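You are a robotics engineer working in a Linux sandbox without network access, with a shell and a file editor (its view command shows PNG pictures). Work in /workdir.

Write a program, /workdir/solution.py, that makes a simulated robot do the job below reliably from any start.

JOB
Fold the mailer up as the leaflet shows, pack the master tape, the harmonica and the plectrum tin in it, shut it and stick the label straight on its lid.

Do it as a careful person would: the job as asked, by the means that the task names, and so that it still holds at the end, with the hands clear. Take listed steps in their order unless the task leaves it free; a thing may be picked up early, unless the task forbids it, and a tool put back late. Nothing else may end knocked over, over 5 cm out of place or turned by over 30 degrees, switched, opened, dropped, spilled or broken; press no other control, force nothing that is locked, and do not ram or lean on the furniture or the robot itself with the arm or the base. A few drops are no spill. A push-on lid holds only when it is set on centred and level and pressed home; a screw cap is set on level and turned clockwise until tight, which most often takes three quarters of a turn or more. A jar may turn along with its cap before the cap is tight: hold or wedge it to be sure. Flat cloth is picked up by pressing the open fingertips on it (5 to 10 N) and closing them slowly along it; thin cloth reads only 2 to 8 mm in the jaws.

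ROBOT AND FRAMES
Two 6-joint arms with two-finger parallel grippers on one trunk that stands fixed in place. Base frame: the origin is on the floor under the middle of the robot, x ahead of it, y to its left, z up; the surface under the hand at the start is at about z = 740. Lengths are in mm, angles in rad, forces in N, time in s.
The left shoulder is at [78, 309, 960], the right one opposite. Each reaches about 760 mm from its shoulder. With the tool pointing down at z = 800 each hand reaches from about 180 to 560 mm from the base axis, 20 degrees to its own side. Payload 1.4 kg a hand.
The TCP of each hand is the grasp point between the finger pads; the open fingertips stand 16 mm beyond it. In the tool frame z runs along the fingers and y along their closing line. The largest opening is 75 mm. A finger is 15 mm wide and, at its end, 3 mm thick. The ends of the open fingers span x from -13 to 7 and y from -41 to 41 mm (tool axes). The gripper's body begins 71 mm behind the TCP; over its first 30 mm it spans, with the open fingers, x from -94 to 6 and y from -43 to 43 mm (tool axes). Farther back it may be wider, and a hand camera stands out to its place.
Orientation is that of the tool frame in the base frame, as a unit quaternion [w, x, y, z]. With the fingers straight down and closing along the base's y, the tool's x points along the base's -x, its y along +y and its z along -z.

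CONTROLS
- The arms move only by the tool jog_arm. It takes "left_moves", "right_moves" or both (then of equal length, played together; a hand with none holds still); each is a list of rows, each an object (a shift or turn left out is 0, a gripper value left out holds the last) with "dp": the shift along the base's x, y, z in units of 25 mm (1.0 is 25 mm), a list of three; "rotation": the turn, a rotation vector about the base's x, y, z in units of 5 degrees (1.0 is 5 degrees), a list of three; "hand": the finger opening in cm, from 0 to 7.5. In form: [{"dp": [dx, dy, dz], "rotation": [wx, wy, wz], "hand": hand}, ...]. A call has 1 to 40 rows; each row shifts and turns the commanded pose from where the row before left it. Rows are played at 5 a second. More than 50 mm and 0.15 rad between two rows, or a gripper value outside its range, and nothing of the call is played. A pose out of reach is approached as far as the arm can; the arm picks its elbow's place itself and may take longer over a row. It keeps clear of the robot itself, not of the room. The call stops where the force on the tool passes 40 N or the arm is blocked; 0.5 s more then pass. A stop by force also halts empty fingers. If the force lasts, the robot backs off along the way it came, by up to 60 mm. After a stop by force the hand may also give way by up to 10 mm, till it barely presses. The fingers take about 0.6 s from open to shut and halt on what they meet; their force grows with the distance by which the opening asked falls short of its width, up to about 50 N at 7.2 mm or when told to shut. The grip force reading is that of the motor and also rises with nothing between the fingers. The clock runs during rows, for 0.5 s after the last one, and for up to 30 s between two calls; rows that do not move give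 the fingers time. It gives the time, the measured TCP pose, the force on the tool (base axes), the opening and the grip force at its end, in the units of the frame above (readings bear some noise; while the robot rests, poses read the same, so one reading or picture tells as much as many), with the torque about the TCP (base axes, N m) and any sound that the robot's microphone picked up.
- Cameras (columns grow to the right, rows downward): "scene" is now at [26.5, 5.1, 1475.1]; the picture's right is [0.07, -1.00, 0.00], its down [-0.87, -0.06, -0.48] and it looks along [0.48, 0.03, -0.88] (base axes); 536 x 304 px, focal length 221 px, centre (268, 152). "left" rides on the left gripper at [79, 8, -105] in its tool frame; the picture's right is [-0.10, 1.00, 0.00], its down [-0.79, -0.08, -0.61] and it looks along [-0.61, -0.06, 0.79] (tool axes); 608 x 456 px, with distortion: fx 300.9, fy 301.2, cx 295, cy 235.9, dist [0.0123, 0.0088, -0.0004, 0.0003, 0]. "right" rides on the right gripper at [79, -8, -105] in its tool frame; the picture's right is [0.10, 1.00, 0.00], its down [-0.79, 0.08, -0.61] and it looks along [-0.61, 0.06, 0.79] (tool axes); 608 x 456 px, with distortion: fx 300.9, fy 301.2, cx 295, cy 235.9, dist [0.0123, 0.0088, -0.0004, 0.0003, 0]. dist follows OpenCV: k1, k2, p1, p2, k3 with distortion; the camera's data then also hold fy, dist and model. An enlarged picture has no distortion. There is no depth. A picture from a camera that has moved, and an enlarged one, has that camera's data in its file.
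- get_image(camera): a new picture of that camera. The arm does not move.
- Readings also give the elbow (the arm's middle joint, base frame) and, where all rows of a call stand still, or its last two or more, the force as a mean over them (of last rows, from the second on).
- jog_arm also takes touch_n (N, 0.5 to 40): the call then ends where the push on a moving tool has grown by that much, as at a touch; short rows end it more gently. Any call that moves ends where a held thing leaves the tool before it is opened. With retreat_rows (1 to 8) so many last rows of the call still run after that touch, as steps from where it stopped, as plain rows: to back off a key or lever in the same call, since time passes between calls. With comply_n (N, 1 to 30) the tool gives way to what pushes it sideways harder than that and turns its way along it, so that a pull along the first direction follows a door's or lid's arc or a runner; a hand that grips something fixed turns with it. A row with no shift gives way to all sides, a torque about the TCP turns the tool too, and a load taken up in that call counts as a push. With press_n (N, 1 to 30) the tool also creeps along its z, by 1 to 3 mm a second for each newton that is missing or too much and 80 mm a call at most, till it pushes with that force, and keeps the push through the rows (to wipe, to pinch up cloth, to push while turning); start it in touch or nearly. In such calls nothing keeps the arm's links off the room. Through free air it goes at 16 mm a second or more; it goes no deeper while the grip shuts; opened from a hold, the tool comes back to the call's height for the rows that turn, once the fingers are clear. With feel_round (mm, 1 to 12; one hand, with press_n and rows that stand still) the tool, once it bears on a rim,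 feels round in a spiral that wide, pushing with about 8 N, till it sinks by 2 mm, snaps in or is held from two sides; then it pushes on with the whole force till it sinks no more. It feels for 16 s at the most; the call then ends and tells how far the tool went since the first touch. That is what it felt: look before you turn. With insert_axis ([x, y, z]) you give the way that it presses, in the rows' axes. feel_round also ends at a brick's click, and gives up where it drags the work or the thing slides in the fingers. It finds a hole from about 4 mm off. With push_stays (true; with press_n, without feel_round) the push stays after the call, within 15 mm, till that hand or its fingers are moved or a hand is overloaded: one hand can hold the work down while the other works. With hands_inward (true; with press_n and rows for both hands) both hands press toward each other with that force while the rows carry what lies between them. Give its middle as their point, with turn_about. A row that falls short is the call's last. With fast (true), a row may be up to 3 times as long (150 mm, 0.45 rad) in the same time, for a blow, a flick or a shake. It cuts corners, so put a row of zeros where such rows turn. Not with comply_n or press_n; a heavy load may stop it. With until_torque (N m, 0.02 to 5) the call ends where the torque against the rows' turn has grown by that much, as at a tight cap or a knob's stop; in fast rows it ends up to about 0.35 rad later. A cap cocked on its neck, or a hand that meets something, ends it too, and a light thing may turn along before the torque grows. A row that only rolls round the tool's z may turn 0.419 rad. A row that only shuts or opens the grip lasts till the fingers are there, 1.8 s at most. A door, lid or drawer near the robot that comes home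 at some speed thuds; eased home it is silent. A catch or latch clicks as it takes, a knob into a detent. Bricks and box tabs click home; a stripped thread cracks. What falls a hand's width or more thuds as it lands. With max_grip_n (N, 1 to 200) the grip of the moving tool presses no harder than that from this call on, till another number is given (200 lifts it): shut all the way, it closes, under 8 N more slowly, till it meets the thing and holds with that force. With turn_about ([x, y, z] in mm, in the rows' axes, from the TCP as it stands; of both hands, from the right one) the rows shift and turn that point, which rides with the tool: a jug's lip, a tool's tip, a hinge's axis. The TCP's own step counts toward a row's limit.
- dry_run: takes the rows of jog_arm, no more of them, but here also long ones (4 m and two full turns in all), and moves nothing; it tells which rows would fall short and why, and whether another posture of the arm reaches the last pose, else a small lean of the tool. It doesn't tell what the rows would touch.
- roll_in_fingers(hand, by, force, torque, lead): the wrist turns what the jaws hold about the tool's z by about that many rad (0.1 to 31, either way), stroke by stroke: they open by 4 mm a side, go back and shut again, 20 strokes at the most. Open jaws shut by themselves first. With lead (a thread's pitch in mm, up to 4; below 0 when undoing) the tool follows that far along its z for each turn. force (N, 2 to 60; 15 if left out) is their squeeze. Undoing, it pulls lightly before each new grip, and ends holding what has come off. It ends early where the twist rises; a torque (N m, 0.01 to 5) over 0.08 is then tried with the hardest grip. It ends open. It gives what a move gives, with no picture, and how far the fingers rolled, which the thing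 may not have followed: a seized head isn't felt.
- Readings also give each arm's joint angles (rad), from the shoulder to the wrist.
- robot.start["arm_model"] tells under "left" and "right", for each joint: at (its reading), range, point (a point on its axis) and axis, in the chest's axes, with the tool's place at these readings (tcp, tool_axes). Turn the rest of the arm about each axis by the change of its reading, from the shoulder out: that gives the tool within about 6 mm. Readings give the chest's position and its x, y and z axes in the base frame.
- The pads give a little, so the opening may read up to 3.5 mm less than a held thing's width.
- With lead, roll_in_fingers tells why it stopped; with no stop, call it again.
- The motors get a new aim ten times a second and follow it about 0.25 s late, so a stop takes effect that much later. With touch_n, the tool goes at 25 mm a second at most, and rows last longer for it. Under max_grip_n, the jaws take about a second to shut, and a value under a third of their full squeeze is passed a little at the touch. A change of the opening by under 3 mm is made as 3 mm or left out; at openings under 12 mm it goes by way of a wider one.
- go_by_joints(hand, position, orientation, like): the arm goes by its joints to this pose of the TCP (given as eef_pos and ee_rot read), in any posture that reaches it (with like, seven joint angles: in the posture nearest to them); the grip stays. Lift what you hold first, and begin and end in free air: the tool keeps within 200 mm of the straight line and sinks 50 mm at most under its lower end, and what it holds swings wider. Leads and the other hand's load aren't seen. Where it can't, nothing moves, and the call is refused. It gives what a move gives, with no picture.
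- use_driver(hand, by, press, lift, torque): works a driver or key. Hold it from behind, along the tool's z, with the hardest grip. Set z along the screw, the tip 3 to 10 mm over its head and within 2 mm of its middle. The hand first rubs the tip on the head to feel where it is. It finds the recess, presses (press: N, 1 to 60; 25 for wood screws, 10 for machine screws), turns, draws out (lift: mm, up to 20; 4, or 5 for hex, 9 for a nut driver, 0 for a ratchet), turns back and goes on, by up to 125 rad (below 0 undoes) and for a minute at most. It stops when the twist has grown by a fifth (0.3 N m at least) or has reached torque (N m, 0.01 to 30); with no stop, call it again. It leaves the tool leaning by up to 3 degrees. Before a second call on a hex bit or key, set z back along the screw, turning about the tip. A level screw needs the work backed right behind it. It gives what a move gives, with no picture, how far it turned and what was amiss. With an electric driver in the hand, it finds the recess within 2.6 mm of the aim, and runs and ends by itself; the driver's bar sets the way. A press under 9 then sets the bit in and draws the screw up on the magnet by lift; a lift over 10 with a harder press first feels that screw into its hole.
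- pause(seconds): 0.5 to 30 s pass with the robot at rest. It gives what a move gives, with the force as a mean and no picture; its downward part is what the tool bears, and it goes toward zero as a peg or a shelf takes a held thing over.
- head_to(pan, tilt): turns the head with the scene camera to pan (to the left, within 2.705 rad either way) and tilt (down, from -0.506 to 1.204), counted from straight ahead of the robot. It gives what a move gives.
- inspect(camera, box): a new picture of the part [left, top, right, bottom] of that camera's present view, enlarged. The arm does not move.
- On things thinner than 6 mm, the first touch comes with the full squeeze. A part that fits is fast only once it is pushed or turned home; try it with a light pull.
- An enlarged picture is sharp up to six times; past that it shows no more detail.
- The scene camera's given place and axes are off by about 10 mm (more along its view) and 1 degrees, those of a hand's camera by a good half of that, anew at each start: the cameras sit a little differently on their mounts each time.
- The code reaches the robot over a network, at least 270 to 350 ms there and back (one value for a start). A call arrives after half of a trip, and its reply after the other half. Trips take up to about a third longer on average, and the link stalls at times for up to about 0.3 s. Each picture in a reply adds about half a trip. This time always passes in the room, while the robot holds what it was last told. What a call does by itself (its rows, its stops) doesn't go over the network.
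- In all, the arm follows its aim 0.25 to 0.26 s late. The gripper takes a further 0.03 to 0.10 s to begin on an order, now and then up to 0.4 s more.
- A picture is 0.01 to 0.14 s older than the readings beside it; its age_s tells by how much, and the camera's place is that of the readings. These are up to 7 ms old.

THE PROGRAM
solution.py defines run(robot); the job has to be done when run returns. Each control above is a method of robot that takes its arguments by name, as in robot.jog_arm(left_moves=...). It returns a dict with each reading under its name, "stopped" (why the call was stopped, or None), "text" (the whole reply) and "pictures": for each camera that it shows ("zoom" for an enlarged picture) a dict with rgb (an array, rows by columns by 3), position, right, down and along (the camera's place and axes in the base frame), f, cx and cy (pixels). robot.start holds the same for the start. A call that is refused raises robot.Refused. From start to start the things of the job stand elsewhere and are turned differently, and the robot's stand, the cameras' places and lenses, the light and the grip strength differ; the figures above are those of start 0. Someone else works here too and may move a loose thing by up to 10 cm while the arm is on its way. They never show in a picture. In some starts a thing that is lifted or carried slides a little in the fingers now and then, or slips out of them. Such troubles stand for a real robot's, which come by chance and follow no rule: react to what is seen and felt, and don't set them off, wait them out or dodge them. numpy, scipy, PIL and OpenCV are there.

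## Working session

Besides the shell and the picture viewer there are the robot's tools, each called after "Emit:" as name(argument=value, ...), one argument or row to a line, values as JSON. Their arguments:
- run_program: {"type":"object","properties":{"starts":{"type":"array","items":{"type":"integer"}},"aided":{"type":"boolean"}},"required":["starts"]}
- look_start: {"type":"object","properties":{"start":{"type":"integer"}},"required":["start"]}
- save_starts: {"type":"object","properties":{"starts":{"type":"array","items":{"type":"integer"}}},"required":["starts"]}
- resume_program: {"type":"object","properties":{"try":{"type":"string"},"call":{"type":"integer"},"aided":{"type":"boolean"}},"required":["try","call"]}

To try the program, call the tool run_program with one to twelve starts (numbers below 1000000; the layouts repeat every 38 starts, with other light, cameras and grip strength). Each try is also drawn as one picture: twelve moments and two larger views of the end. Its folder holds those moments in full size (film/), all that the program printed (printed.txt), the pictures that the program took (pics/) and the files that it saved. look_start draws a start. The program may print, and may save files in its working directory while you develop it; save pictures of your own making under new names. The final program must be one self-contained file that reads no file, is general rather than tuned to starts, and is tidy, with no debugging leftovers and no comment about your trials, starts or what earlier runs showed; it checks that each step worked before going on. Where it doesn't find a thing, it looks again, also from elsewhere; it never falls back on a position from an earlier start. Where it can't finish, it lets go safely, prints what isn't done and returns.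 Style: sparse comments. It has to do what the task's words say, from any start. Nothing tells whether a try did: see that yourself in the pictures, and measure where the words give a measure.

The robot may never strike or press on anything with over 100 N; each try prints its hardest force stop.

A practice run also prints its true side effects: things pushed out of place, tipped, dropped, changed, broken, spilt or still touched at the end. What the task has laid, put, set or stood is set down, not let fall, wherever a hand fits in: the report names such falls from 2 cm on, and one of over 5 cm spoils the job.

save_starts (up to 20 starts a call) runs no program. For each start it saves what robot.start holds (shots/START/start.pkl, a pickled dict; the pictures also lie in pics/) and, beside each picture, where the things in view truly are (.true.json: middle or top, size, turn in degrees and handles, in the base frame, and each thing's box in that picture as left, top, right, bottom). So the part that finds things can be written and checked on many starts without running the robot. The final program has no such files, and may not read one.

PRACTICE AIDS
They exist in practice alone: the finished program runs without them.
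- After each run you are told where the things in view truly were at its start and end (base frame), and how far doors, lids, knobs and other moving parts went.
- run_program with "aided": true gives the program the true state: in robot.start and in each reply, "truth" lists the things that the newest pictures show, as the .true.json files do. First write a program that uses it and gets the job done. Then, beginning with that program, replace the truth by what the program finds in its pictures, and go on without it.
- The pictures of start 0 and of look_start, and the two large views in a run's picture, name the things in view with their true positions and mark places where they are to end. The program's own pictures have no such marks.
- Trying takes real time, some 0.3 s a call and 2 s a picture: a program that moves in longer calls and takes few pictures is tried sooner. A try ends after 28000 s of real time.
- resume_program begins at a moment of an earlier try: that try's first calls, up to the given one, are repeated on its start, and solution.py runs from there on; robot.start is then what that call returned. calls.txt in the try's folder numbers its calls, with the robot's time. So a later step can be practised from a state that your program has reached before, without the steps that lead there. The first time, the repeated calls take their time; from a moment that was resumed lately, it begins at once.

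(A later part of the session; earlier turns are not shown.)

```bash
cd /workdir; cat cal.py task.py
```

```text
from plan import *


def calibrate_head(rig, m):
    """Fit the head camera and the flat blank to each other."""
    box, uv = m.T, rig.head.project(m.points())
    lo, hi = np.maximum(uv.min(0) - 8, 0), np.minimum(uv.max(0) + 8, rig.head.size)
    mid = (lo[1] + hi[1]) / 2
    views = [rig.look('scene', (lo[0], top, hi[0], bottom)) for top, bottom in ((lo[1], mid), (mid, hi[1]))]
    x, _, good, total = fit(views, lambda x: (box @ level(*x[:3], 0), {}, [v.T @ nudge(x[3:]) for v in views]),
                            [30, 30, 10, 6, 6, 10, .7, .7, .7], (30, 20, 12, 8, 5, 3, 3))
    log('head', x, good, total)
    if good < .6 * total or good < 150:
        return False
    rig.head_fix, rig.head.T, m.T = rig.head_fix @ nudge(x[3:]), rig.head.T @ nudge(x[3:]), box @ level(*x[:3], 0)
    return True


def viewing_pose(target, distance, R):
    return pose(np.array(target) - R @ (np.array([79, 0, -105]) + distance * np.array([-.61, 0, .79])), R)


def sight_blank(rig, a, box):
    view = rig.look(a.hand)
    A = view.T @ inv(a.mount)
    x, C, good, total = fit([view], lambda x: (box, {}, [A @ nudge(x) @ a.mount]), [12] * 3 + [4] * 3,
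                            (40, 30, 20, 10, 6, 4, 3, 3) if len(a.sightings) < 2 else (24, 14, 8, 4, 3, 3))
    log('sight', a.hand, x, good, total)
    if good > .6 * total and good > 90:
        a.sightings.append((a.q, a.slack, A @ nudge(x), np.linalg.cholesky(C + np.diag([.3] * 3 + [.07] * 3) ** 2)))
        refit_arm(a)


def sight_fingers(rig, a):
    """Find the open fingertips in the hand's own picture: that ties the camera to them."""
    view = rig.look(a.hand, (165, 160, 425, 290))
    points, ways = [], []
    for s in (-1, 1):
        edge = (np.array([(6, 5.7, -6), (6, 2.5, 14.5), (6, 0, 16), (-4, 0, 16), (-24, 0, -4)]) + (0, a.opening / 2, 0)) * (1, s, 1)
        for i, n in ((0, 8), (2, 4), (3, 8)):
            points += [edge[i] + (edge[i + 1] - edge[i]) * t for t in np.linspace(.2, .8, n)]
            ways += [unit(edge[i + 1] - edge[i]) * s] * n
    points, ways = np.array(points), np.array(ways)
    light, x = np.log(view.smooth.mean(-1) + 6), np.zeros(6)

    def pixels(x, p=points):
        return view.project(p, a.mount @ nudge(x * MODEL_SIGMA[12:18]))

    def misses(x):
        return np.sum((pixels(x) - seen) * n, 1)
    for reach in (36, 24, 14, 8, 4, 4):
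        uv = pixels(x)
        d = pixels(x, points + ways) - uv
        n = d[:, ::-1] * (-1, 1) / np.linalg.norm(d, axis=1, keepdims=True)
        steps = np.arange(-reach - 2, reach + 2.1, .5)
        profile = view.sample(light, uv[:, None] + steps[:, None] * n[:, None])
        rise = np.minimum(profile[:, 6:-2] - profile[:, 2:-6], 1) * (profile[:, :-8] < view.wood[2] - .35)
        seen, keep = uv + steps[4:-4][rise.argmax(1), None] * n, rise.max(1) > .12
        for _ in range(3):
            weights = keep / (2 + 8 * (misses(x) / reach) ** 2)
            x = least_squares(lambda x: np.r_[misses(x) * weights, x], x).x
    keep &= np.abs(misses(x)) < 2.5
    log('fingers', a.hand, x * MODEL_SIGMA[12:18], keep.sum(), len(keep))
    if keep.mean() > .8:
        a.fingers = (view.f, view.c, points[keep], seen[keep], n[keep])
        a.model[12:18] = x * MODEL_SIGMA[12:18]


def refit_arm(a):
    def errors(y):
        m = MODEL_MEAN + y * MODEL_SIGMA
        out = [y]
        if a.fingers:
            f, c, points, seen, n = a.fingers
            p = apply(inv(a.lens(m)), points)
            out.append(np.sum((p[:, :2] / p[:, 2:] * f + c - seen) * n, 1) / 4)
        for q, way, seen, L in a.sightings:
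            E = inv(seen) @ a.true_pose(q, way, m) @ a.lens(m) @ inv(a.mount)
            out.append(np.linalg.solve(L, np.r_[E[:3, 3], np.degrees(rotvec(E[:3, :3]))]))
        return np.concatenate(out)
    before = a.at
    result = least_squares(errors, (a.model - MODEL_MEAN) / MODEL_SIGMA, loss='soft_l1', f_scale=2.5, max_nfev=6)
    a.model = MODEL_MEAN + result.x * MODEL_SIGMA
    a.aim = a.at @ inv(before) @ a.aim
    return result.cost


def calibrate_arm(rig, m, a):
    """Look at the flat blank from many postures and fit the arm's errors."""
    centre, tree = apply(m.T, (0, 30, 0)), cKDTree(obstacles(rig))
    away = unit(centre - (60, 300 * a.side, TABLE))
    a.sightings = []
    for lean, tilt, roll, distance in ((0, 0, 0, 300), (10, 30, -50, 240), (-35, 20, -80, 230), (-40, -30, 10, 200),
                                       (0, -35, 70, 230), (-25, 10, 95, 220), (5, 40, 30, 230), (-5, -10, -30, 190),
                                       (-45, 35, 40, 210), (-20, -35, -70, 230)):
        for shrink, short in sorted(product((1, .8, .6, .4), (0, 50, 100, 150, 200)), key=lambda o: o[1] / 240 - o[0]):
            R = rz(np.arctan2(away[1], away[0])) @ rot((0, 1, 0), lean * shrink) @ rot((1, 0, 0), tilt * shrink) @ rot(UP, roll * shrink)
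            T = viewing_pose(centre - short * away, distance, R @ tool_axes(DOWN, (-1, 0, 0)))
            T[2, 3] += max(0, TABLE + 110 - apply(T, hand_points(0))[:, 2].min())
            if room_at(tree, a, T, margin=30) > 15 and (T[:3, :3] @ (-.61, 0, .79))[2] < -.55:
                go(rig, m, a, T, 0 if a.fingers else 75, rest=1)
                if not a.fingers:
                    sight_fingers(rig, a)
                sight_blank(rig, a, m.T)
                break
    go(rig, m, a, park_pose(a), rest=1)
    log('arm', a.hand, len(a.sightings), refit_arm(a), a.model[:18])
    return len(a.sightings) >= 5


def refine(m, views, free, slop):
    k = 3 + len(free)

    def state(x):
        angles = {**m.angles, **{n: m.angles.get(n, 0) + d for n, d in zip(free, x[3:])}}
        return m.T @ level(*x[:3], 0), angles, [v.T @ nudge(x[k + 6 * i:]) for i, v in enumerate(views)]
    loose = [s for i in range(len(views)) for s in ([1.5] * 3 + [.4] * 3 if i else [1] * 3 + [.1] * 3)]
    x, C, good, total = fit(views, state, [*slop, *free.values(), *loose], (30, 20, 12, 7, 4, 3))
    m.T, m.angles, _ = state(x)
    log('locate', m.T[:2, 3], yaw_of(m.T), {n: round(m.angles[n]) for n in free}, 'moved', x[:3], 'sd', np.sqrt(np.diag(C))[:k], good, total)
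    return good / max(total, 40)


def sight_mailer(rig, guesses, free, slop, hands):
    """The guess that fits new pictures best, and the share of its outline that shows in them."""
    views = [rig.zoom(np.vstack([g.points() for g in guesses])), *map(rig.look, hands)]
    return max(((g, refine(g, views, free, slop)) for g in guesses), key=lambda o: o[1])


def locate(rig, m, free=None, slop=(8, 8, 3), hands=HANDS, rivals=()):
    """Fit the mailer's place and the angles of the free panels, which may also stand as in the rivals. Returns how far it was off."""
    for again in range(3):
        start = Mailer(m.T, m.angles)
        if again:
            for a in rig.arms * (again - 1):
                go(rig, m, a, park_pose(a), rest=1)
            seek(rig.look('scene'), start, 150, 60)
        seen, share = sight_mailer(rig, [Mailer(start.T, {**m.angles, **r}) for r in ({}, *rivals)], free or {}, slop, hands)
        if share > .5:
            moved = seen.distance(m.T)
            m.T, m.angles = seen.T, seen.angles
            log('   truth', rig.truth.get('mailer', {}).get('centre'), rig.truth.get('mailer', {}).get('yaw'), rig.angles())
            return moved
    raise Failed('the mailer could not be made out')


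def confirm(rig, m):
    """With the hands poised over it, the mailer has to be where it was."""
    if not isinstance(rig, Rehearsal):
        seen, share = sight_mailer(rig, [Mailer(m.T, m.angles)], {}, (8, 8, 3), HANDS)
        if share < .35 or seen.distance(m.T) > 18:
            raise Failed('the mailer is no longer where it was')


def slide(rig, m, end, poses):
    for a, p in poses.items():
        go(rig, m, a, raised(p[0], 70), 0, rest=1)
    confirm(rig, m)
    drag(rig, poses)
    m.T = end
    stand_by(rig, m, *poses)
    locate(rig, m, slop=(20, 20, 8))


def slide_blank(rig, m, goal):
    slide(rig, m, *press_spots(rig, m, slide_path(rig, m, goal)))


def slide_by_floor(rig, m, goal):
    path = [m.T, *slide_path(rig, m, goal)[:7]]
    touch = inv(m.T) @ tip_pose(apply(m.T, (0, -5, 2)), hand_axes(rig.left, 42))
    slide(rig, m, path[-1], {rig.left: [T @ touch for T in path]})


def bring(rig, m, mover, options, *steps):
    """Move the mailer until there is room round it for these steps."""
    goal, best = place_for(rig, m, options, *steps)
    for _ in range(12):
        shift, turn = gap(m.T, goal)
        if shift < 50 and turn < 9 and (shift < 8 and turn < 3 or place_for(rig, m, [(0, m.T)], *steps)[1] > min(best, 22) - 5):
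            return
        mover(rig, m, goal)
    raise Failed('the mailer could not be slid into place')
from cal import *


def hold(rig, a, T, force=16):
    rig.move({a: raised(T, 14)}, speed=20)
    rig.move({a: [T, T]}, push={a: [DOWN * 0, DOWN * force]}, speed=6, rest=1)


def let_go(rig, a, *then):
    rig.move({a: [a.aim, raised(a.aim, 8), *then]}, push={a: [DOWN * 2, DOWN * 0]}, speed=20)


def flap_normal(F, angle):
    return F[:3, :3] @ polar(angle + 90, 1)


def over_edge(F, way, reach, y):
    return placed(F, (reach + 10, y, 70), flap_axes(9, -10, 7, way), EDGE * (1, way, 1))


def get_under(rig, a, F, way, reach, y, angle):
    """Press a fingertip against the edge of a flat flap, then twist it: friction lifts the flap and the tip's corner gets under it."""
    tip, inward = EDGE * (1, way, 1), -F[:3, 0]

    def at(x, z, lean, twist=-10, spin=7):
        return placed(F, (x, y, z), flap_axes(lean, twist, spin, way), tip)

    def felt():
        x, _, z = apply(inv(F) @ a.at, tip)
        return np.hypot(x, z), z
    if angle > 10:
        return rig.move({a: at(reach + 5, 25, 42, 25, 2)}, speed=15)
    for lean, low in ((13, -3), (9, -1.5), (16, -3), (11, -5), (5, -3), (13, -1.5)):
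        rig.move({a: at(reach + 11, 16, lean)}, speed=20)
        rig.move({a: [at(reach + 9, z, lean) for z in (8, low)]}, push={a: [0 * UP, DOWN]}, speed=5)
        rig.move({a: at(reach - 3, low, lean)}, push={a: 3 * inward + 1.5 * DOWN}, rest=1)
        r, table = felt()
        if abs(r - reach) < 10:
            rig.move({a: at(r, table, lean)}, push={a: 5.5 * inward + 1.5 * DOWN}, rest=1)
            r, table = felt()
            steps = [(3, lean, 2, 7), (6.5, lean, 16, 7), (10.5, lean, 30, 5), (13.5, 19, 30, 2), (17.5, 28, 28, 2)]
            rig.move({a: [at(np.sqrt(r * r - z * z), table + z, *turns) for z, *turns in steps]}, push={a: 5.5 * inward}, speed=6, spin=6)
            log('under', r - reach, table, felt()[0] - r, rig.angles())
            if felt()[0] > r - 9:
                return rig.move({a: at(np.sqrt(r * r - 32 * 32), 32, 42, 25, 2)}, push={a: 4.5 * inward}, speed=6, spin=6)
        else:
            log('no edge', r - reach, table)
        rig.move({a: [raised(a.aim, 6), at(reach + 15, 35, lean)]}, push={a: 0 * UP}, speed=15)
    raise Failed('a flap could not be lifted')


def sweep(rig, a, F, way, steps, **options):
    """Push a flap round its crease; a step is (angle, radius, place along the crease, lean, twist, force)."""
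    poses = [placed(F, polar(angle, r, y, 2), flap_axes(lean, twist, 0, way)) for angle, r, y, lean, twist, _ in steps]
    rig.move({a: poses}, push={a: [flap_normal(F, s[0]) * s[5] for s in steps]}, **options)
    log('sweep', steps[-1], rig.angles())


def fold_back_wall(rig, m):
    L, R = rig.arms
    F = crease(m.T, 0, 56.5, 90)
    rest = tip_pose(apply(m.T, (0, -12, 2)), hand_axes(L, 55))
    go(rig, m, L, raised(rest, 70), 0)
    go(rig, m, R, over_edge(F, 1, 245, 5), 0)
    confirm(rig, m)
    hold(rig, L, rest, 18)
    get_under(rig, R, F, 1, 245, 5, m.angles.get('back', 0))
    sweep(rig, R, F, 1, [(14, 234, 5, 58, 22, 0), (24, 228, 5, 68, 20, 0), (36, 220, 5, 70, 15, 1), (50, 212, 5, 72, 15, 1), (63, 200, 5, 72, 15, 1)], speed=16)
    sweep(rig, R, F, 1, [(63, 130, 5, 72, 15, 1), (66, 62, 5, 68, 15, 3), (90, 60, 5, 56, 15, 5), (115, 60, 5, 48, 15, 7), (141, 60, 5, 42, 15, 10)], speed=12, rest=85)
    sweep(rig, R, F, 1, [(115, 60, 5, 48, 15, 3), (90, 60, 5, 56, 15, 0), (60, 70, 5, 62, 15, 0), (40, 140, 5, 55, 15, 0)], speed=15)
    let_go(rig, L, raised(rest, 70))
    m.angles['back'] = 84


def fold_front_wall(rig, m):
    """Rock the blank back by its standing lid to get a finger under the front wall, then fold that."""
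    L, R = rig.arms
    F, B = crease(m.T, 0, -56.5, -90), crease(m.T, 0, 56.5, 90)
    rest = tip_pose(apply(m.T, (35, 13, 2)), hand_axes(R, 3, 24))

    def lid(turned, r=220):
        return placed(B, polar(m.angles['back'] + turned, r, -25, -3), flap_axes(4, 22, 0, 1))

    def edge(r, z, lean=18):
        return placed(F, (r, -28, z), flap_axes(lean, 20, 0, -1))
    go(rig, m, L, edge(84, 50), 0)
    go(rig, m, R, lid(9, 270), 0)
    confirm(rig, m)
    rig.move({R: lid(9), L: edge(84, 9)}, speed=20)
    rig.move({R: lid(-33)}, speed=10, rest=2)
    log('rocked', rig.angles()); rig.zoom(m.points())
    rig.move({L: edge(55, 9, 36)}, speed=10, spin=5)
    rig.move({R: [lid(0), lid(9, 270)]}, speed=12)
    m.angles['back'] -= 14
    go(rig, m, R, pose(m.T[:3, :3] @ (10, -22, 60)) @ rest)
    hold(rig, R, rest, 14)
    log('held', rig.angles())
    sweep(rig, L, F, -1, [(22, 57, -28, 46, 20, 2), (45, 57, -25, 52, 20, 3), (65, 56, -22, 52, 10, 3.5), (90, 56, -22, 53, 0, 4), (115, 56, -22, 54, 0, 6), (141, 56, -22, 55, 0, 10)], speed=10, rest=85)
    sweep(rig, L, F, -1, [(115, 56, -22, 54, 0, 3), (90, 56, -22, 50, 0, 0), (60, 70, -22, 40, 0, 0), (60, 130, -22, 25, 0, 0)], speed=15)
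    m.angles['front'] = 82
    stand_by(rig, m, L)
    let_go(rig, R, pose(m.T[:3, :3] @ (20, -5, 95)) @ rest)


def check_pinch(a, name):
    if not .8 < a.opening < 7:
        raise Failed('the %s hand missed the %s' % (a.hand, name))


def carry(rig, m, path):
    """Slide the mailer along by its front wall."""
    R = rig.right
    F = crease(m.T, 0, -56.5, -90)
    grasp = inv(m.T) @ placed(F, polar(m.angles['front'], 44, 40), flap_axes(3, 26, 0, -1))
    above = pose(-45 * grasp[:3, 2]) @ grasp
    go(rig, m, R, m.T @ above, 40, rest=1)
    confirm(rig, m)
    rig.move({R: m.T @ grasp}, speed=12, rest=1)
    rig.grip(R, 0, 3)
    log('pinch', R.opening, rig.angles())
    check_pinch(R, 'front wall')
    rig.move({R: [B @ grasp for B in path]}, speed=15, spin=5, rest=1)
    m.T = path[-1]
    rig.grip(R, 36, 2)
    rig.move({R: m.T @ above})


def side_frame(m, a):
    """The crease of the side wall on this arm's side; y runs toward the lid on the right, toward the front on the left."""
    return crease(m.T, -83.3 * a.side, 0, 90 + 90 * a.side)


def fold_ear(rig, m, a, end):
    F, way = side_frame(m, a), -a.side
    wall = m.angles['back' if end > 0 else 'front']
    root = 56.5 + 18 / np.tan(np.radians(wall))

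    def at(angle, r=37, behind=3):
        x, _, y = polar(angle, r, 0, behind)
        turns = ((53, 53, 50, 48), (15, 17, 27, 34), (0, -3, -17, -26)) if end > 0 else ((55,) * 4, (11, 18, 18, 5), (0,) * 4)
        lean, twist, spin = (np.interp(angle, (0, 60, 115, 154), v) for v in turns)
        return placed(F, (x - 3.3, (root - y) * end * way, 17), flap_axes(lean, twist, spin, way), (6 if end > 0 else np.interp(angle, (60, 120), (-4, 6)), 0, 16))

    def push(angle, force):
        x, _, y = polar(angle + 90, force)
        return F[:3, :3] @ (x, -y * end * way, 0)
    clear = 16 if end > 0 else 24
    go(rig, m, a, raised(at(0, 85, clear), 25), 0)
    rig.move({a: [at(0, 70, clear), at(0, 39, clear - 6)]}, speed=15)
    steps = [(0, 0), (20, 1), (45, 1.6), (70, 1.8), (95, 2), (120, 2.2), (154, 2.3)]
    rig.move({a: [at(angle) for angle, _ in steps]}, push={a: [push(*s) for s in steps]}, speed=9, rest=20)
    log('ear', rig.angles())
    rig.move({a: [at(120), at(95), at(70), raised(at(30, 80, 0), 15)]}, push={a: [push(120, 1), push(95, 0)]}, speed=15)


def fold_ears(rig, m, a):
    for end, name in ((-1, 'fear'), (1, 'bear')):
        if name + a.hand[0].upper() not in m.angles:
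            fold_ear(rig, m, a, end)
            m.angles[name + a.hand[0].upper()] = 82


def hold_floor(rig, m, a, x=-50, force=20):
    rest = tip_pose(apply(m.T, (x * a.side, -7, 2)), hand_axes(a, 36, 0, 90))
    go(rig, m, a, pose(m.T[:3, :3] @ (-20 * a.side, -5, 60)) @ rest, 0, rest=1)
    confirm(rig, m)
    hold(rig, a, rest, force)


def roll_side_wall(rig, m, a):
    F, way = side_frame(m, a), -a.side
    y, m.clicks = -14 * way, rig.clicks
    go(rig, m, a, over_edge(F, way, 145.4, 0), 0)
    get_under(rig, a, F, way, 145.4, 0, 0)
    sweep(rig, a, F, way, [(28, 134, 0, 58, 24, .5), (48, 128, y, 62, 22, .8), (70, 124, y, 60, 22, 1), (90, 121, y, 54, 25, 1)], speed=14)

    def jaws(angle, lean, opening, r=50):
        """The inner fingertip on the inner wall, which has turned by this angle from the upright."""
        top = polar(90, 71) + polar(90 + angle / 2, 6.8)
        return placed(F, top + polar(90 + angle, r, y, 1.5), flap_axes(lean, 25, 0, way), (1, way * opening / 2, 16))
    steps = [(22, 52, 40), (45, 48, 74), (70, 37, 74), (90, 28, 68), (112, 17, 58), (135, 10, 46), (158, 4, 29), (178, 0, 11)]
    rig.move({a: [jaws(*s) for s in steps]}, grip={a: [s[2] for s in steps]},
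             push={a: [DOWN * np.interp(s[0], (45, 90, 135, 178), (1, 2, 2, 0)) for s in steps]}, speed=7, spin=4)
    rig.grip(a, 0, 4)
    log('squeezed', a.opening, rig.angles())
    m.angles.update({k + a.hand[0].upper(): 90 for k in ('outer', 'top', 'inner', 'fear', 'bear')})


def astride(m, a, z, lean=0):
    """The jaws over this arm's side wall, tilted so that the gripper's rail comes down on its top."""
    return placed(side_frame(m, a), (-3.4, -16 * a.side, z), flap_axes(lean, 41, 0, -a.side), (6, 0, 16))


def latch_side_wall(rig, m, a):
    """Squeeze the wall together, then press its top flat and rock the hand until both tabs have clicked."""
    def latched():
        return rig.clicks >= m.clicks + 2
    for _ in range(3):
        rig.grip(a, 25, 2)
        rig.move({a: astride(m, a, 22)}, push={a: 0 * UP}, speed=8, rest=1)
        rig.grip(a, 0, 4)
        rig.grip(a, 0, 2, max_grip_n=3)
        a.contact = RAIL
        rig.move({a: astride(m, a, 14)}, push={a: DOWN * 6}, speed=5)
        for lean in (0, -4, -8, -8) * 3:
            rig.move({a: astride(m, a, 9, lean)}, push={a: DOWN * 18}, speed=5, rest=3)
            log('latch', lean, a.opening, rig.clicks - m.clicks, rig.angles())
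            if latched():
                break
        rig.move({a: astride(m, a, 9)}, push={a: DOWN * 12}, grip={a: 0}, rest=3, max_grip_n=200)
        if latched():
            m.angles.update(front=86, back=86)
            return
    raise Failed('the %s wall did not click home' % a.hand)


def shift_by_wall(rig, m, a, goal):
    rig.move({a: astride(m, a, 11)}, push={a: 0 * UP})
    m.T = goal
    rig.move({a: astride(m, a, 11)}, speed=12, spin=4)
    rig.move({a: astride(m, a, 9)}, push={a: DOWN * 16}, rest=1)


def straighten_back(rig, m, a, x=-10):
    """Push the back wall upright from behind."""
    F, way = side_frame(m, a), -a.side

    def at(angle, x=x, lean=76, twist=7):
        y, _, z = polar(angle, 48, 0, 1.5)
        return placed(F, (x, (56.5 + y) * way, z), flap_axes(lean, twist, 4, way), (6, 0, 16))
    start = m.angles['back'] - 13
    go(rig, m, a, at(start, 45, 62, 16), 0)
    rig.move({a: [at(start, 15), at(start), at(80), at(95)]}, push={a: [0 * UP, 0 * UP, -m.T[:3, 1], -3 * m.T[:3, 1]]}, speed=8, rest=8)
    log('straight', rig.angles())
    rig.move({a: [at(85), at(76), at(68)]}, push={a: [-m.T[:3, 1], 0 * UP]}, speed=4)
    rig.move({a: [at(68, 15), at(68, 45, 62, 16)]}, speed=15)
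    m.angles['back'] = 83
    log('straight', rig.angles())


def straighten_front(rig, m, a):
    F, y = crease(m.T, 0, -56.5, -90), -58 * a.side
    start = m.angles['front'] - 14
    go(rig, m, a, placed(F, polar(start, 90, y), flap_axes(30, 15, 0, a.side)), 0)
    sweep(rig, a, F, a.side, [(start, 55, y, 30, 15, 0), (94, 55, y, 26, 15, 2.5)], speed=8, rest=12)
    sweep(rig, a, F, a.side, [(65, 55, y, 30, 15, 0), (65, 90, y, 30, 15, 0)], speed=10)
    m.angles['front'] = 83
```

```bash
cd /workdir; cat lid.py pack.py label.py
```

```text
from task import *


def lid_frame(m):
    """At the lid's hinge: x to the right, y along the lid, z toward its inner side."""
    return m.T @ panel_poses(m.angles)['lid'] @ pose((0, 127.2, .5))


def over_wall(m, a):
    return pose(m.T[:3, :3] @ (0, -55, 90)) @ astride(m, a, 14)


def take_wall(rig, m, a):
    go(rig, m, a, over_wall(m, a), 34, rest=1)
    confirm(rig, m)
    rig.move({a: astride(m, a, 14)}, speed=12, rest=1)
    rig.grip(a, 0, 4)
    a.contact = RAIL


def leave_wall(rig, m, a):
    rig.move({a: astride(m, a, 14)}, push={a: 0 * UP}, speed=8)
    a.contact = TIP
    rig.grip(a, 34, 2)
    rig.move({a: over_wall(m, a)}, speed=20)


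def lid_grasp(m, back=0):
    way = np.array([np.cos(np.radians(25)), -np.sin(np.radians(25)), 0])
    return placed(lid_frame(m), np.array([-55, 48, 0]) - back * way, tool_axes(way, (0, -1, 0)))


def pinch_lid(rig, m):
    L = rig.left
    go(rig, m, L, lid_grasp(m, 95), 45, rest=1)
    confirm(rig, m)
    rig.move({L: lid_grasp(m)}, speed=15, rest=1)
    rig.grip(L, 0, 4)
    log('lid pinch', L.opening, rig.angles())
    check_pinch(L, 'lid')


def fold_tuck(rig, m):
    L, R = rig.arms
    F = lid_frame(m) @ pose((0, 110, 0))

    def at(angle, r=52, behind=2, x=25):
        y, _, z = polar(angle, r, 0, behind)
        return tip_pose(apply(F, (x, y, z)), hand_axes(R, np.interp(angle, (0, 90), (45, 30)), np.interp(angle, (0, 45, 90, 130), (4, 4, 20, 45)), 20), (6, 0, 16))

    def push(angle, force):
        y, _, z = polar(angle + 90, force)
        return F[:3, :3] @ (0, y, z)
    go(rig, m, R, at(0, 58, 15, 105), 0)
    rig.move({R: at(0, 52, 14)}, speed=15)
    steps = [(0, 0), (12, 3), (28, 5), (45, 5), (70, 4), (90, 4), (108, 4)]
    rig.move({R: [at(angle) for angle, _ in steps]}, push={R: [push(*s) for s in steps], L: [-push(*s) for s in steps]}, speed=9, rest=20)
    log('tuck', rig.angles())
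    rig.move({R: [at(85), at(60), at(45), at(35, 80, 20)]}, push={R: [push(85, 1), 0 * UP], L: 0 * UP}, speed=15)
    m.angles['tuck'] = 61
    log('tuck', rig.angles())


def fold_wing(rig, m, a, give):
    """Fold a wing in; its crease gives forward by up to so many mm."""
    way, other = -a.side, rig.arms[a is rig.left]

    def at(angle, r=44, behind=2, u=62):
        lean, twist, spin = (np.interp(angle, (0, 30, 60, 115, 154), v) for v in ((64, 64, 62, 62, 66), (14, 36, 34, 30, 34), (0, 0, -3, -17, -26)))
        x, _, z = polar(angle, r, 0, behind + max(0, twist - angle) * .4)
        F = lid_frame(m) @ pose((0, 0, give * np.interp(angle, (0, 25, 95, 125, 155), (0, .85, 1, .3, -.8))))
        return tip_pose(apply(F, ((72.3 + x) * way, u, z)), side_frame(m, a)[:3, :3] @ flap_axes(lean, twist, spin, way), (6, 0, 16))

    def push(angle, force):
        x, _, z = polar(angle + 82, force)
        return lid_frame(m)[:3, :3] @ (x * way, 0, z)
    go(rig, m, a, at(0, 95, 12, 80), 0)
    rig.move({a: [at(0, 80, 12, 70), at(0, 44, 8)]}, speed=15)
    steps = [(0, 0), (12, 1.5), (28, 2.5), (45, 3), (70, 3.5), (95, 3.5), (120, 3.5), (140, 3.5), (156, 3.5)]
    brace = other.push
    rig.move({a: [at(angle) for angle, _ in steps]}, push={a: [push(*s) for s in steps], other: [brace - .7 * push(*s) for s in steps]}, speed=8, rest=20)
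    log('wing', rig.angles())
    rig.move({a: [at(120), at(95), at(70), at(30, 90, 0, 70)]}, push={a: [push(120, 1), 0 * UP], other: brace}, speed=15)
    m.angles['wing' + a.hand[0].upper()] = 85
    log('wing', rig.angles())


def front_grasp(m, a, back=0):
    T = placed(crease(m.T, 0, -56.5, -90), polar(m.angles['front'], 46, -30 * a.side), flap_axes(3, 42, 0, a.side))
    return T @ pose((0, 0, -back))


def pinch_front(rig, m, a):
    go(rig, m, a, front_grasp(m, a, 55), 36, rest=1)
    confirm(rig, m)
    rig.move({a: front_grasp(m, a)}, speed=12, rest=1)
    rig.grip(a, 0, 3)
    check_pinch(a, 'front wall')
    rig.move({}, push={a: DOWN * 6}, rest=1)
    log('front pinch', a.opening, rig.angles())


def release(rig, a, opening, back):
    rig.move({}, push={a: 0 * UP}, grip={a: opening}, rest=2)
    rig.move({a: a.aim @ pose((0, 0, -back))}, speed=20)


def hold_wall_top(rig, m, a):
    """One fingertip presses on the side wall's top; the other, against its outer face, keeps it on the rim."""
    def at(x, z):
        return placed(side_frame(m, a), (x, 8 * a.side, z), flap_axes(50, 5, 0, -a.side), (1, -a.side * 4.5, 16))
    go(rig, m, a, at(25, 90), 9, rest=1)
    confirm(rig, m)
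    rig.move({a: [at(10, 73), at(-5, 73)]}, speed=6, rest=1)
    rig.move({a: at(-5, 71)}, push={a: DOWN * 18}, rest=1)
    log('top', rig.angles())


def shut_lid(rig, m):
    """With the jaws over the lid's front edge, one finger brings the lid down and the other steers the tuck flap in."""
    L = rig.left

    def point(angle, r, behind=0.):
        z, _, y = polar(angle, r, 0, behind)
        return np.array([0, -y, z])

    def jaws(tip, lean, y):
        return placed(m.T, tip + (5, 58, 72.5), rx(np.radians(lean)) @ ry(-.7) @ tool_axes(DOWN, (-1, 0, 0)), (5, y, 16))

    def on_tuck(lid, tuck, lean, r, on_flap, on_lid=0):
        return jaws(point(lid, 110) + point(lid + tuck, r, 2), lean, -24), m.T[:3, :3] @ (point(lid + tuck + 90, on_flap) + point(lid + 90, on_lid))

    def on_lid(lid, u, lean, force):
        return jaws(point(lid, u, 2), lean, 24), m.T[:3, :3] @ point(lid + 90, force)
    steps = [on_tuck(0, 38, 22, 35, 0), on_tuck(0, 61, 16, 33, 0), on_tuck(5, 72, 10, 33, .8), on_tuck(9, 86, 5, 33, 2), on_tuck(8, 97, 0, 33, 2.7), on_tuck(7, 106, 0, 35, 3),
             on_tuck(15, 109, 2, 40, 2.8, 1.5), on_tuck(22, 111, 4, 41, 2.8, 2.5), on_tuck(30, 112, 7, 41, 2.8, 2.8), on_tuck(38, 113, 10, 41, 2.8, 3), on_tuck(45, 114, 14, 40, 2.8, 3),
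             on_tuck(52, 114, 17, 39, 2.8, 3), on_tuck(59, 114, 20, 37, 2.8, 3), on_tuck(66, 114, 24, 35, 2.8, 3), on_tuck(71, 114, 26, 33, 2.8, 3)]
    go(rig, m, L, pose(m.T[:3, :3] @ (-20, 0, 20)) @ steps[0][0], 48)
    rig.lead(L, steps, speed=8, spin=4)
    steps = [on_lid(73, 76, 12, 3.5), on_lid(81, 82, 3, 4), on_lid(90, 88, -3, 6)]
    for T, push in steps:
        rig.move({L: T}, push={L: push}, speed=8, spin=4)
        log(apply(L.at, TIP) - apply(L.aim, TIP), rig.angles())
    rig.move({}, push={L: DOWN * 9}, rest=15); log(rig.angles())
    m.angles.update(lid=90, tuck=88, wingL=90, wingR=90)
    let_go(rig, L, raised(L.aim, 70)); log(rig.angles())
from lid import *

CORNER = np.array([6, 0, 16.])
LYING = TABLE + 12


def grasp_of(thing):
    """The hand in the frame of a thing that it holds across its width."""
    lean = 15 if thing is HARMONICA else 35
    return tip_pose((0, 0, 1.5 - thing.size[2] / 2), ry(-np.radians(lean)) @ tool_axes(DOWN, (-1, 0, 0)), CORNER)


def round_tray(rig, m):
    return np.vstack([m.cloud(), obstacles(rig, 'tray')])


def facing(rig, tree, thing, T):
    """The room for taking a thing, and its frame, end for end if that suits the hand better."""
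    def room(T):
        G = T @ grasp_of(thing)
        return min(ROOM, *(room_at(tree, rig.right, P, thing.size[1] + 20) for P in (G, backed(G, 75), raised(G, 45))))
    return max(((room(F), F) for F in (T, T @ level(0, 0, 180, 0))), key=lambda o: o[0] + (o[1][:2, 0] @ unit(T[:2, 3] - (60, -300))))


def pull_tray(rig, m, grasp, goal):
    R, start = rig.right, rig.tray
    go(rig, m, R, backed(start @ grasp, 50), 22)
    rig.move({R: [backed(start @ grasp, 15), start @ grasp]}, push={R: [0 * UP, DOWN]}, speed=9, rest=1)
    rig.grip(R, 0, 3)
    log('rim', R.opening)
    rig.move({R: goal @ grasp}, speed=10, spin=3, rest=2)
    note_tray(rig, goal)
    rig.grip(R, 18, 2)
    rig.move({R: backed(goal @ grasp, 50)}, push={R: 0 * UP}, speed=15)


def plan_tray(rig, m, goals, things=()):
    """To which of the goals the tray should go for these things on it to be in reach, and how to hold it on the way."""
    start = rig.tray

    def work(rig, m, grasp, goal):
        outline = apply(goal, filled(corners(TRAY)))
        if things:
            rig.note(min(on_table(rig, goal[:3, 3]) - 50, outline[:, 0].min() - 160, rig.tree.query(outline)[0].min()))
        for thing, T in things:
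            rig.note(facing(rig, rig.tree, thing, goal @ inv(start) @ T)[0])
        pull_tray(rig, m, grasp, goal)
    grasps = [(lean / 8, tip_pose((0, 147.5 * end, -2.5), rz(turn) @ ry(-np.radians(lean)) @ tool_axes(DOWN, (-1, 0, 0)), CORNER))
              for end, turn, lean in product((-1, 1), (0, np.pi), (0, 25))]
    options = [(cost + gap(goal, start)[0] / 15, (grasp, goal)) for (cost, grasp), goal in product(grasps, goals)]
    return choose(rig, m, work, options, round_tray(rig, m))


def within_reach(rig, m, thing, T):
    """The thing's frame for taking it; the tray is pulled first if the hand has no room where it lies."""
    room, T = facing(rig, cKDTree(round_tray(rig, m)), thing, T)
    log('reach', thing.name, room)
    if room < 12 and np.all(np.abs(apply(inv(rig.tray), T[:3, 3])[:2]) < (70, 150)):
        shifts = product(range(-180, 121, 20), range(-90, 91, 30))
        (grasp, goal), better = plan_tray(rig, m, [pose((x, y, 0)) @ rig.tray for x, y in shifts], [(thing, T)])
        log('tray', (goal - rig.tray)[:2, 3], better)
        if better > room + 3:
            T = goal @ inv(rig.tray) @ T
            pull_tray(rig, m, grasp, goal)
            return facing(rig, cKDTree(round_tray(rig, m)), thing, T)[1]
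    return T


def pick(rig, m, thing, T):
    R, grasp = rig.right, grasp_of(thing)
    for _ in range(4):
        T = within_reach(rig, m, thing, T)
        go(rig, m, R, backed(T @ grasp, 75), 75, rest=1)
        seen, match, share = spot(rig.look('right'), thing, LYING, T[:3, 3], 130)
        seen = seen @ level(0, 0, 180 * (seen[:3, 0] @ T[:3, 0] < 0), 0)
        shift, T = gap(seen, T), seen
        log('item', thing.name, T[:3, 3], yaw_of(T), match, share, np.array(shift), rig.truth.get(thing.name, {}).get('centre'))
        if match < .35:
            raise Failed('the %s is no longer where it was' % thing.name)
        if shift[0] < 18 and shift[1] < 12:
            break
    rig.move({R: [backed(T @ grasp, 45), backed(T @ grasp, 25)]}, grip={R: min(75, thing.size[1] + 26)}, speed=15)
    rig.move({R: T @ grasp}, speed=8, rest=1)
    rig.grip(R, 0, 6, max_grip_n=25)
    check_grip(R, thing)
    R.load, R.source = apply(inv(grasp), filled(corners(thing))), R.aim
    rig.move({R: [raised(T @ grasp, z) for z in (12, 45)]}, speed=12, rest=1)
    log('grip', R.opening)
    check_grip(R, thing)


def check_grip(a, thing):
    if a.opening < 10:
        raise Failed('the %s is not in the hand' % thing.name)


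def put_in(rig, m, thing):
    """Lower the thing into the middle of the mailer until it rests on what is there."""
    R, height = rig.right, sum(t.size[2] for t in m.contents)
    place = level(0, 3, 90, 3 + height + thing.size[2] / 2)
    if thing is HARMONICA:
        place = level(0, 4, 180, 6 + height + thing.size[2] / 2) @ pose((0, 0, 0), rot((1, 0, 0), -15))

    def at(z, y=0):
        return m.T @ pose((0, y, z)) @ place @ grasp_of(thing)
    above = 88 - height
    go(rig, m, R, at(above + 10, -25), rest=1)
    check_grip(R, thing)
    confirm(rig, m)
    rig.move({R: [at(above), at(25)]}, speed=12, rest=1)
    for z in range(0, -height - 15, -4):
        rig.move({R: at(z)}, speed=6, rest=1)
        log('down', z, R.at[2, 3] - R.aim[2, 3], R.opening, [rig.truth.get(thing.name, {}).get(k) for k in ('centre', 'yaw', 'tilt', 'foot_top_z')])
        if R.at[2, 3] - R.aim[2, 3] > 4:
            break
    check_grip(R, thing)
    R.load = R.load[:0]
    rig.move({R: at(z + 3)}, grip={R: R.opening + 10}, rest=3, max_grip_n=200)
    rig.move({R: [at(20), at(above), at(above + 10, -25)]}, speed=14)


def shows_inside(rig, m, thing):
    """How well the thing matches what the head sees in the mailer."""
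    view = rig.zoom(apply(m.T, block((-85, 85), (-58, 58), (0, 72))))
    height = sum(t.size[2] for t in m.contents) + thing.size[2] / 2
    T, match = search(view, thing, TABLE + height, m.T[:3, 3], 45)
    log('inside', thing.name, (inv(m.T) @ T)[:3, 3], yaw_of(inv(m.T) @ T), match)
    return match
from pack import *


def bent(angle):
    """The label's near end, turned up about the feeder's lip."""
    return pose((0, -15, 0), rx(-np.radians(angle))) @ pose((0, 15, 0))


def label_grasp(slant, flip):
    """The hand in the frame of the label's near end."""
    return tip_pose((0, -30, 0), rz(np.radians(slant)) @ tool_axes((0, 1, 0), (flip, 0, 0)))


def label_place(box):
    return box @ level(21, -1, 0, 71)


def take_label(rig, m, grasp, pitch):
    L = rig.left

    def at(y, z):
        return rig.label @ pose((0, y, z)) @ bent(pitch) @ grasp
    go(rig, m, L, at(-35, -2), 40, rest=1)
    rig.watch('feeder')
    rig.move({L: [at(-15, -2), at(2, -2)]}, speed=7, rest=1)
    rig.move({L: at(0, 0)}, grip={L: 0}, rest=4)
    rig.move({L: [at(0, 12), at(8, 36), at(8, 75), at(-20, 100)]}, speed=7)
    L.load, L.source = apply(inv(grasp) @ bent(8), filled(corners(LABEL))), at(0, 2)


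def plan_label(rig, m):
    """How to hold the label, and how steeply at the feeder and at the lid."""
    def work(rig, m, grasp, up, down):
        take_label(rig, m, grasp, up)
        rig.move({rig.left: [label_place(m.T) @ pose((0, y, z)) @ bent(down) @ grasp for y, z in ((15, 65), (2, 13), (-35, 9), (-55, 35))]})
    options = [(abs(slant) / 8 + abs(up - 25) / 3 + abs(down - 25) / 3, (label_grasp(slant, flip), up, down))
               for slant, flip, up, down in product(range(-50, 31, 5), (-1, 1), (15, 25, 35, 45), (20, 25, 35))]
    plan, room = choose(rig, m, work, options, np.vstack([m.cloud(), obstacles(rig, 'feeder')]))
    log('label plan', plan[0][:3, 2], plan[0][0, 0], plan[1:], room)
    return plan


def lay_label(rig, m, grasp, pitch):
    L, R = rig.arms
    touch = 75 * np.sin(np.radians(pitch + 7))

    def at(y, z):
        return label_place(m.T) @ pose((0, y, z)) @ bent(pitch) @ grasp
    ahead = 75 - 75 * np.cos(np.radians(pitch + 7))
    go(rig, m, L, at(ahead, touch + 20), rest=1)
    for _ in range(2):
        view = rig.zoom(apply(label_place(m.T), block((-70, 70), (-70, 70), (0, 60))), 0)
        held = L.at @ inv(grasp)
        T, share = fit_block(view, LABEL, lambda x: held @ level(*x[:3], 0) @ bent(8 + x[3]), (8, 4, 6, 2))
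        slip = inv(held) @ T
        log('held label', slip[:3, 3], yaw_of(slip), share, T[:3, 3], yaw_of(T), rig.truth.get('label'))
        if share < .5:
            raise Failed('the label is not in the hand')
        grasp = inv(level(*slip[:2, 3], yaw_of(slip), 0)) @ grasp
        rig.move({L: at(ahead, touch + 20)}, speed=8, rest=1)
    L.load = L.load[:0]
    rig.move({L: [at(ahead, touch), at(ahead * .55, touch * .65), at(2, 13)]}, speed=5, rest=1)
    rest = tip_pose(apply(label_place(m.T), (3, 30, 0)), hand_axes(R, 35, 0, 70))
    go(rig, m, R, raised(rest, 45), 0)
    hold(rig, R, rest, 6)
    rig.move({L: at(2, 16)}, grip={L: 12}, rest=3)
    rig.move({L: [at(-12, 11), at(-35, 9), at(-55, 35)]}, speed=6)
    stand_by(rig, m, L)
    let_go(rig, R, raised(rest, 40))


def press_label(rig, m):
    R = rig.right

    def at(y, z=0):
        return tip_pose(apply(label_place(m.T), (0, y, z)), m.T[:3, :3] @ rz(np.pi / 2) @ hand_axes(R, 0, 15))
    go(rig, m, R, at(30, 40), 28)
    for y in (30, 0, -30):
        hold(rig, R, at(y), 8)
        rig.move({}, rest=4, push={R: R.push})
        let_go(rig, R, at(y, 14))
    rig.move({R: at(-30, 50)})


def label_on_lid(rig, m):
    T, match, share = spot(rig.zoom(m.points()), LABEL, TABLE + 72, m.T[:3, 3], 60)
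    log('label', (inv(m.T) @ T)[:3, 3], yaw_of(inv(m.T) @ T), match, share)
    return inv(m.T) @ T if match > .45 else None
```

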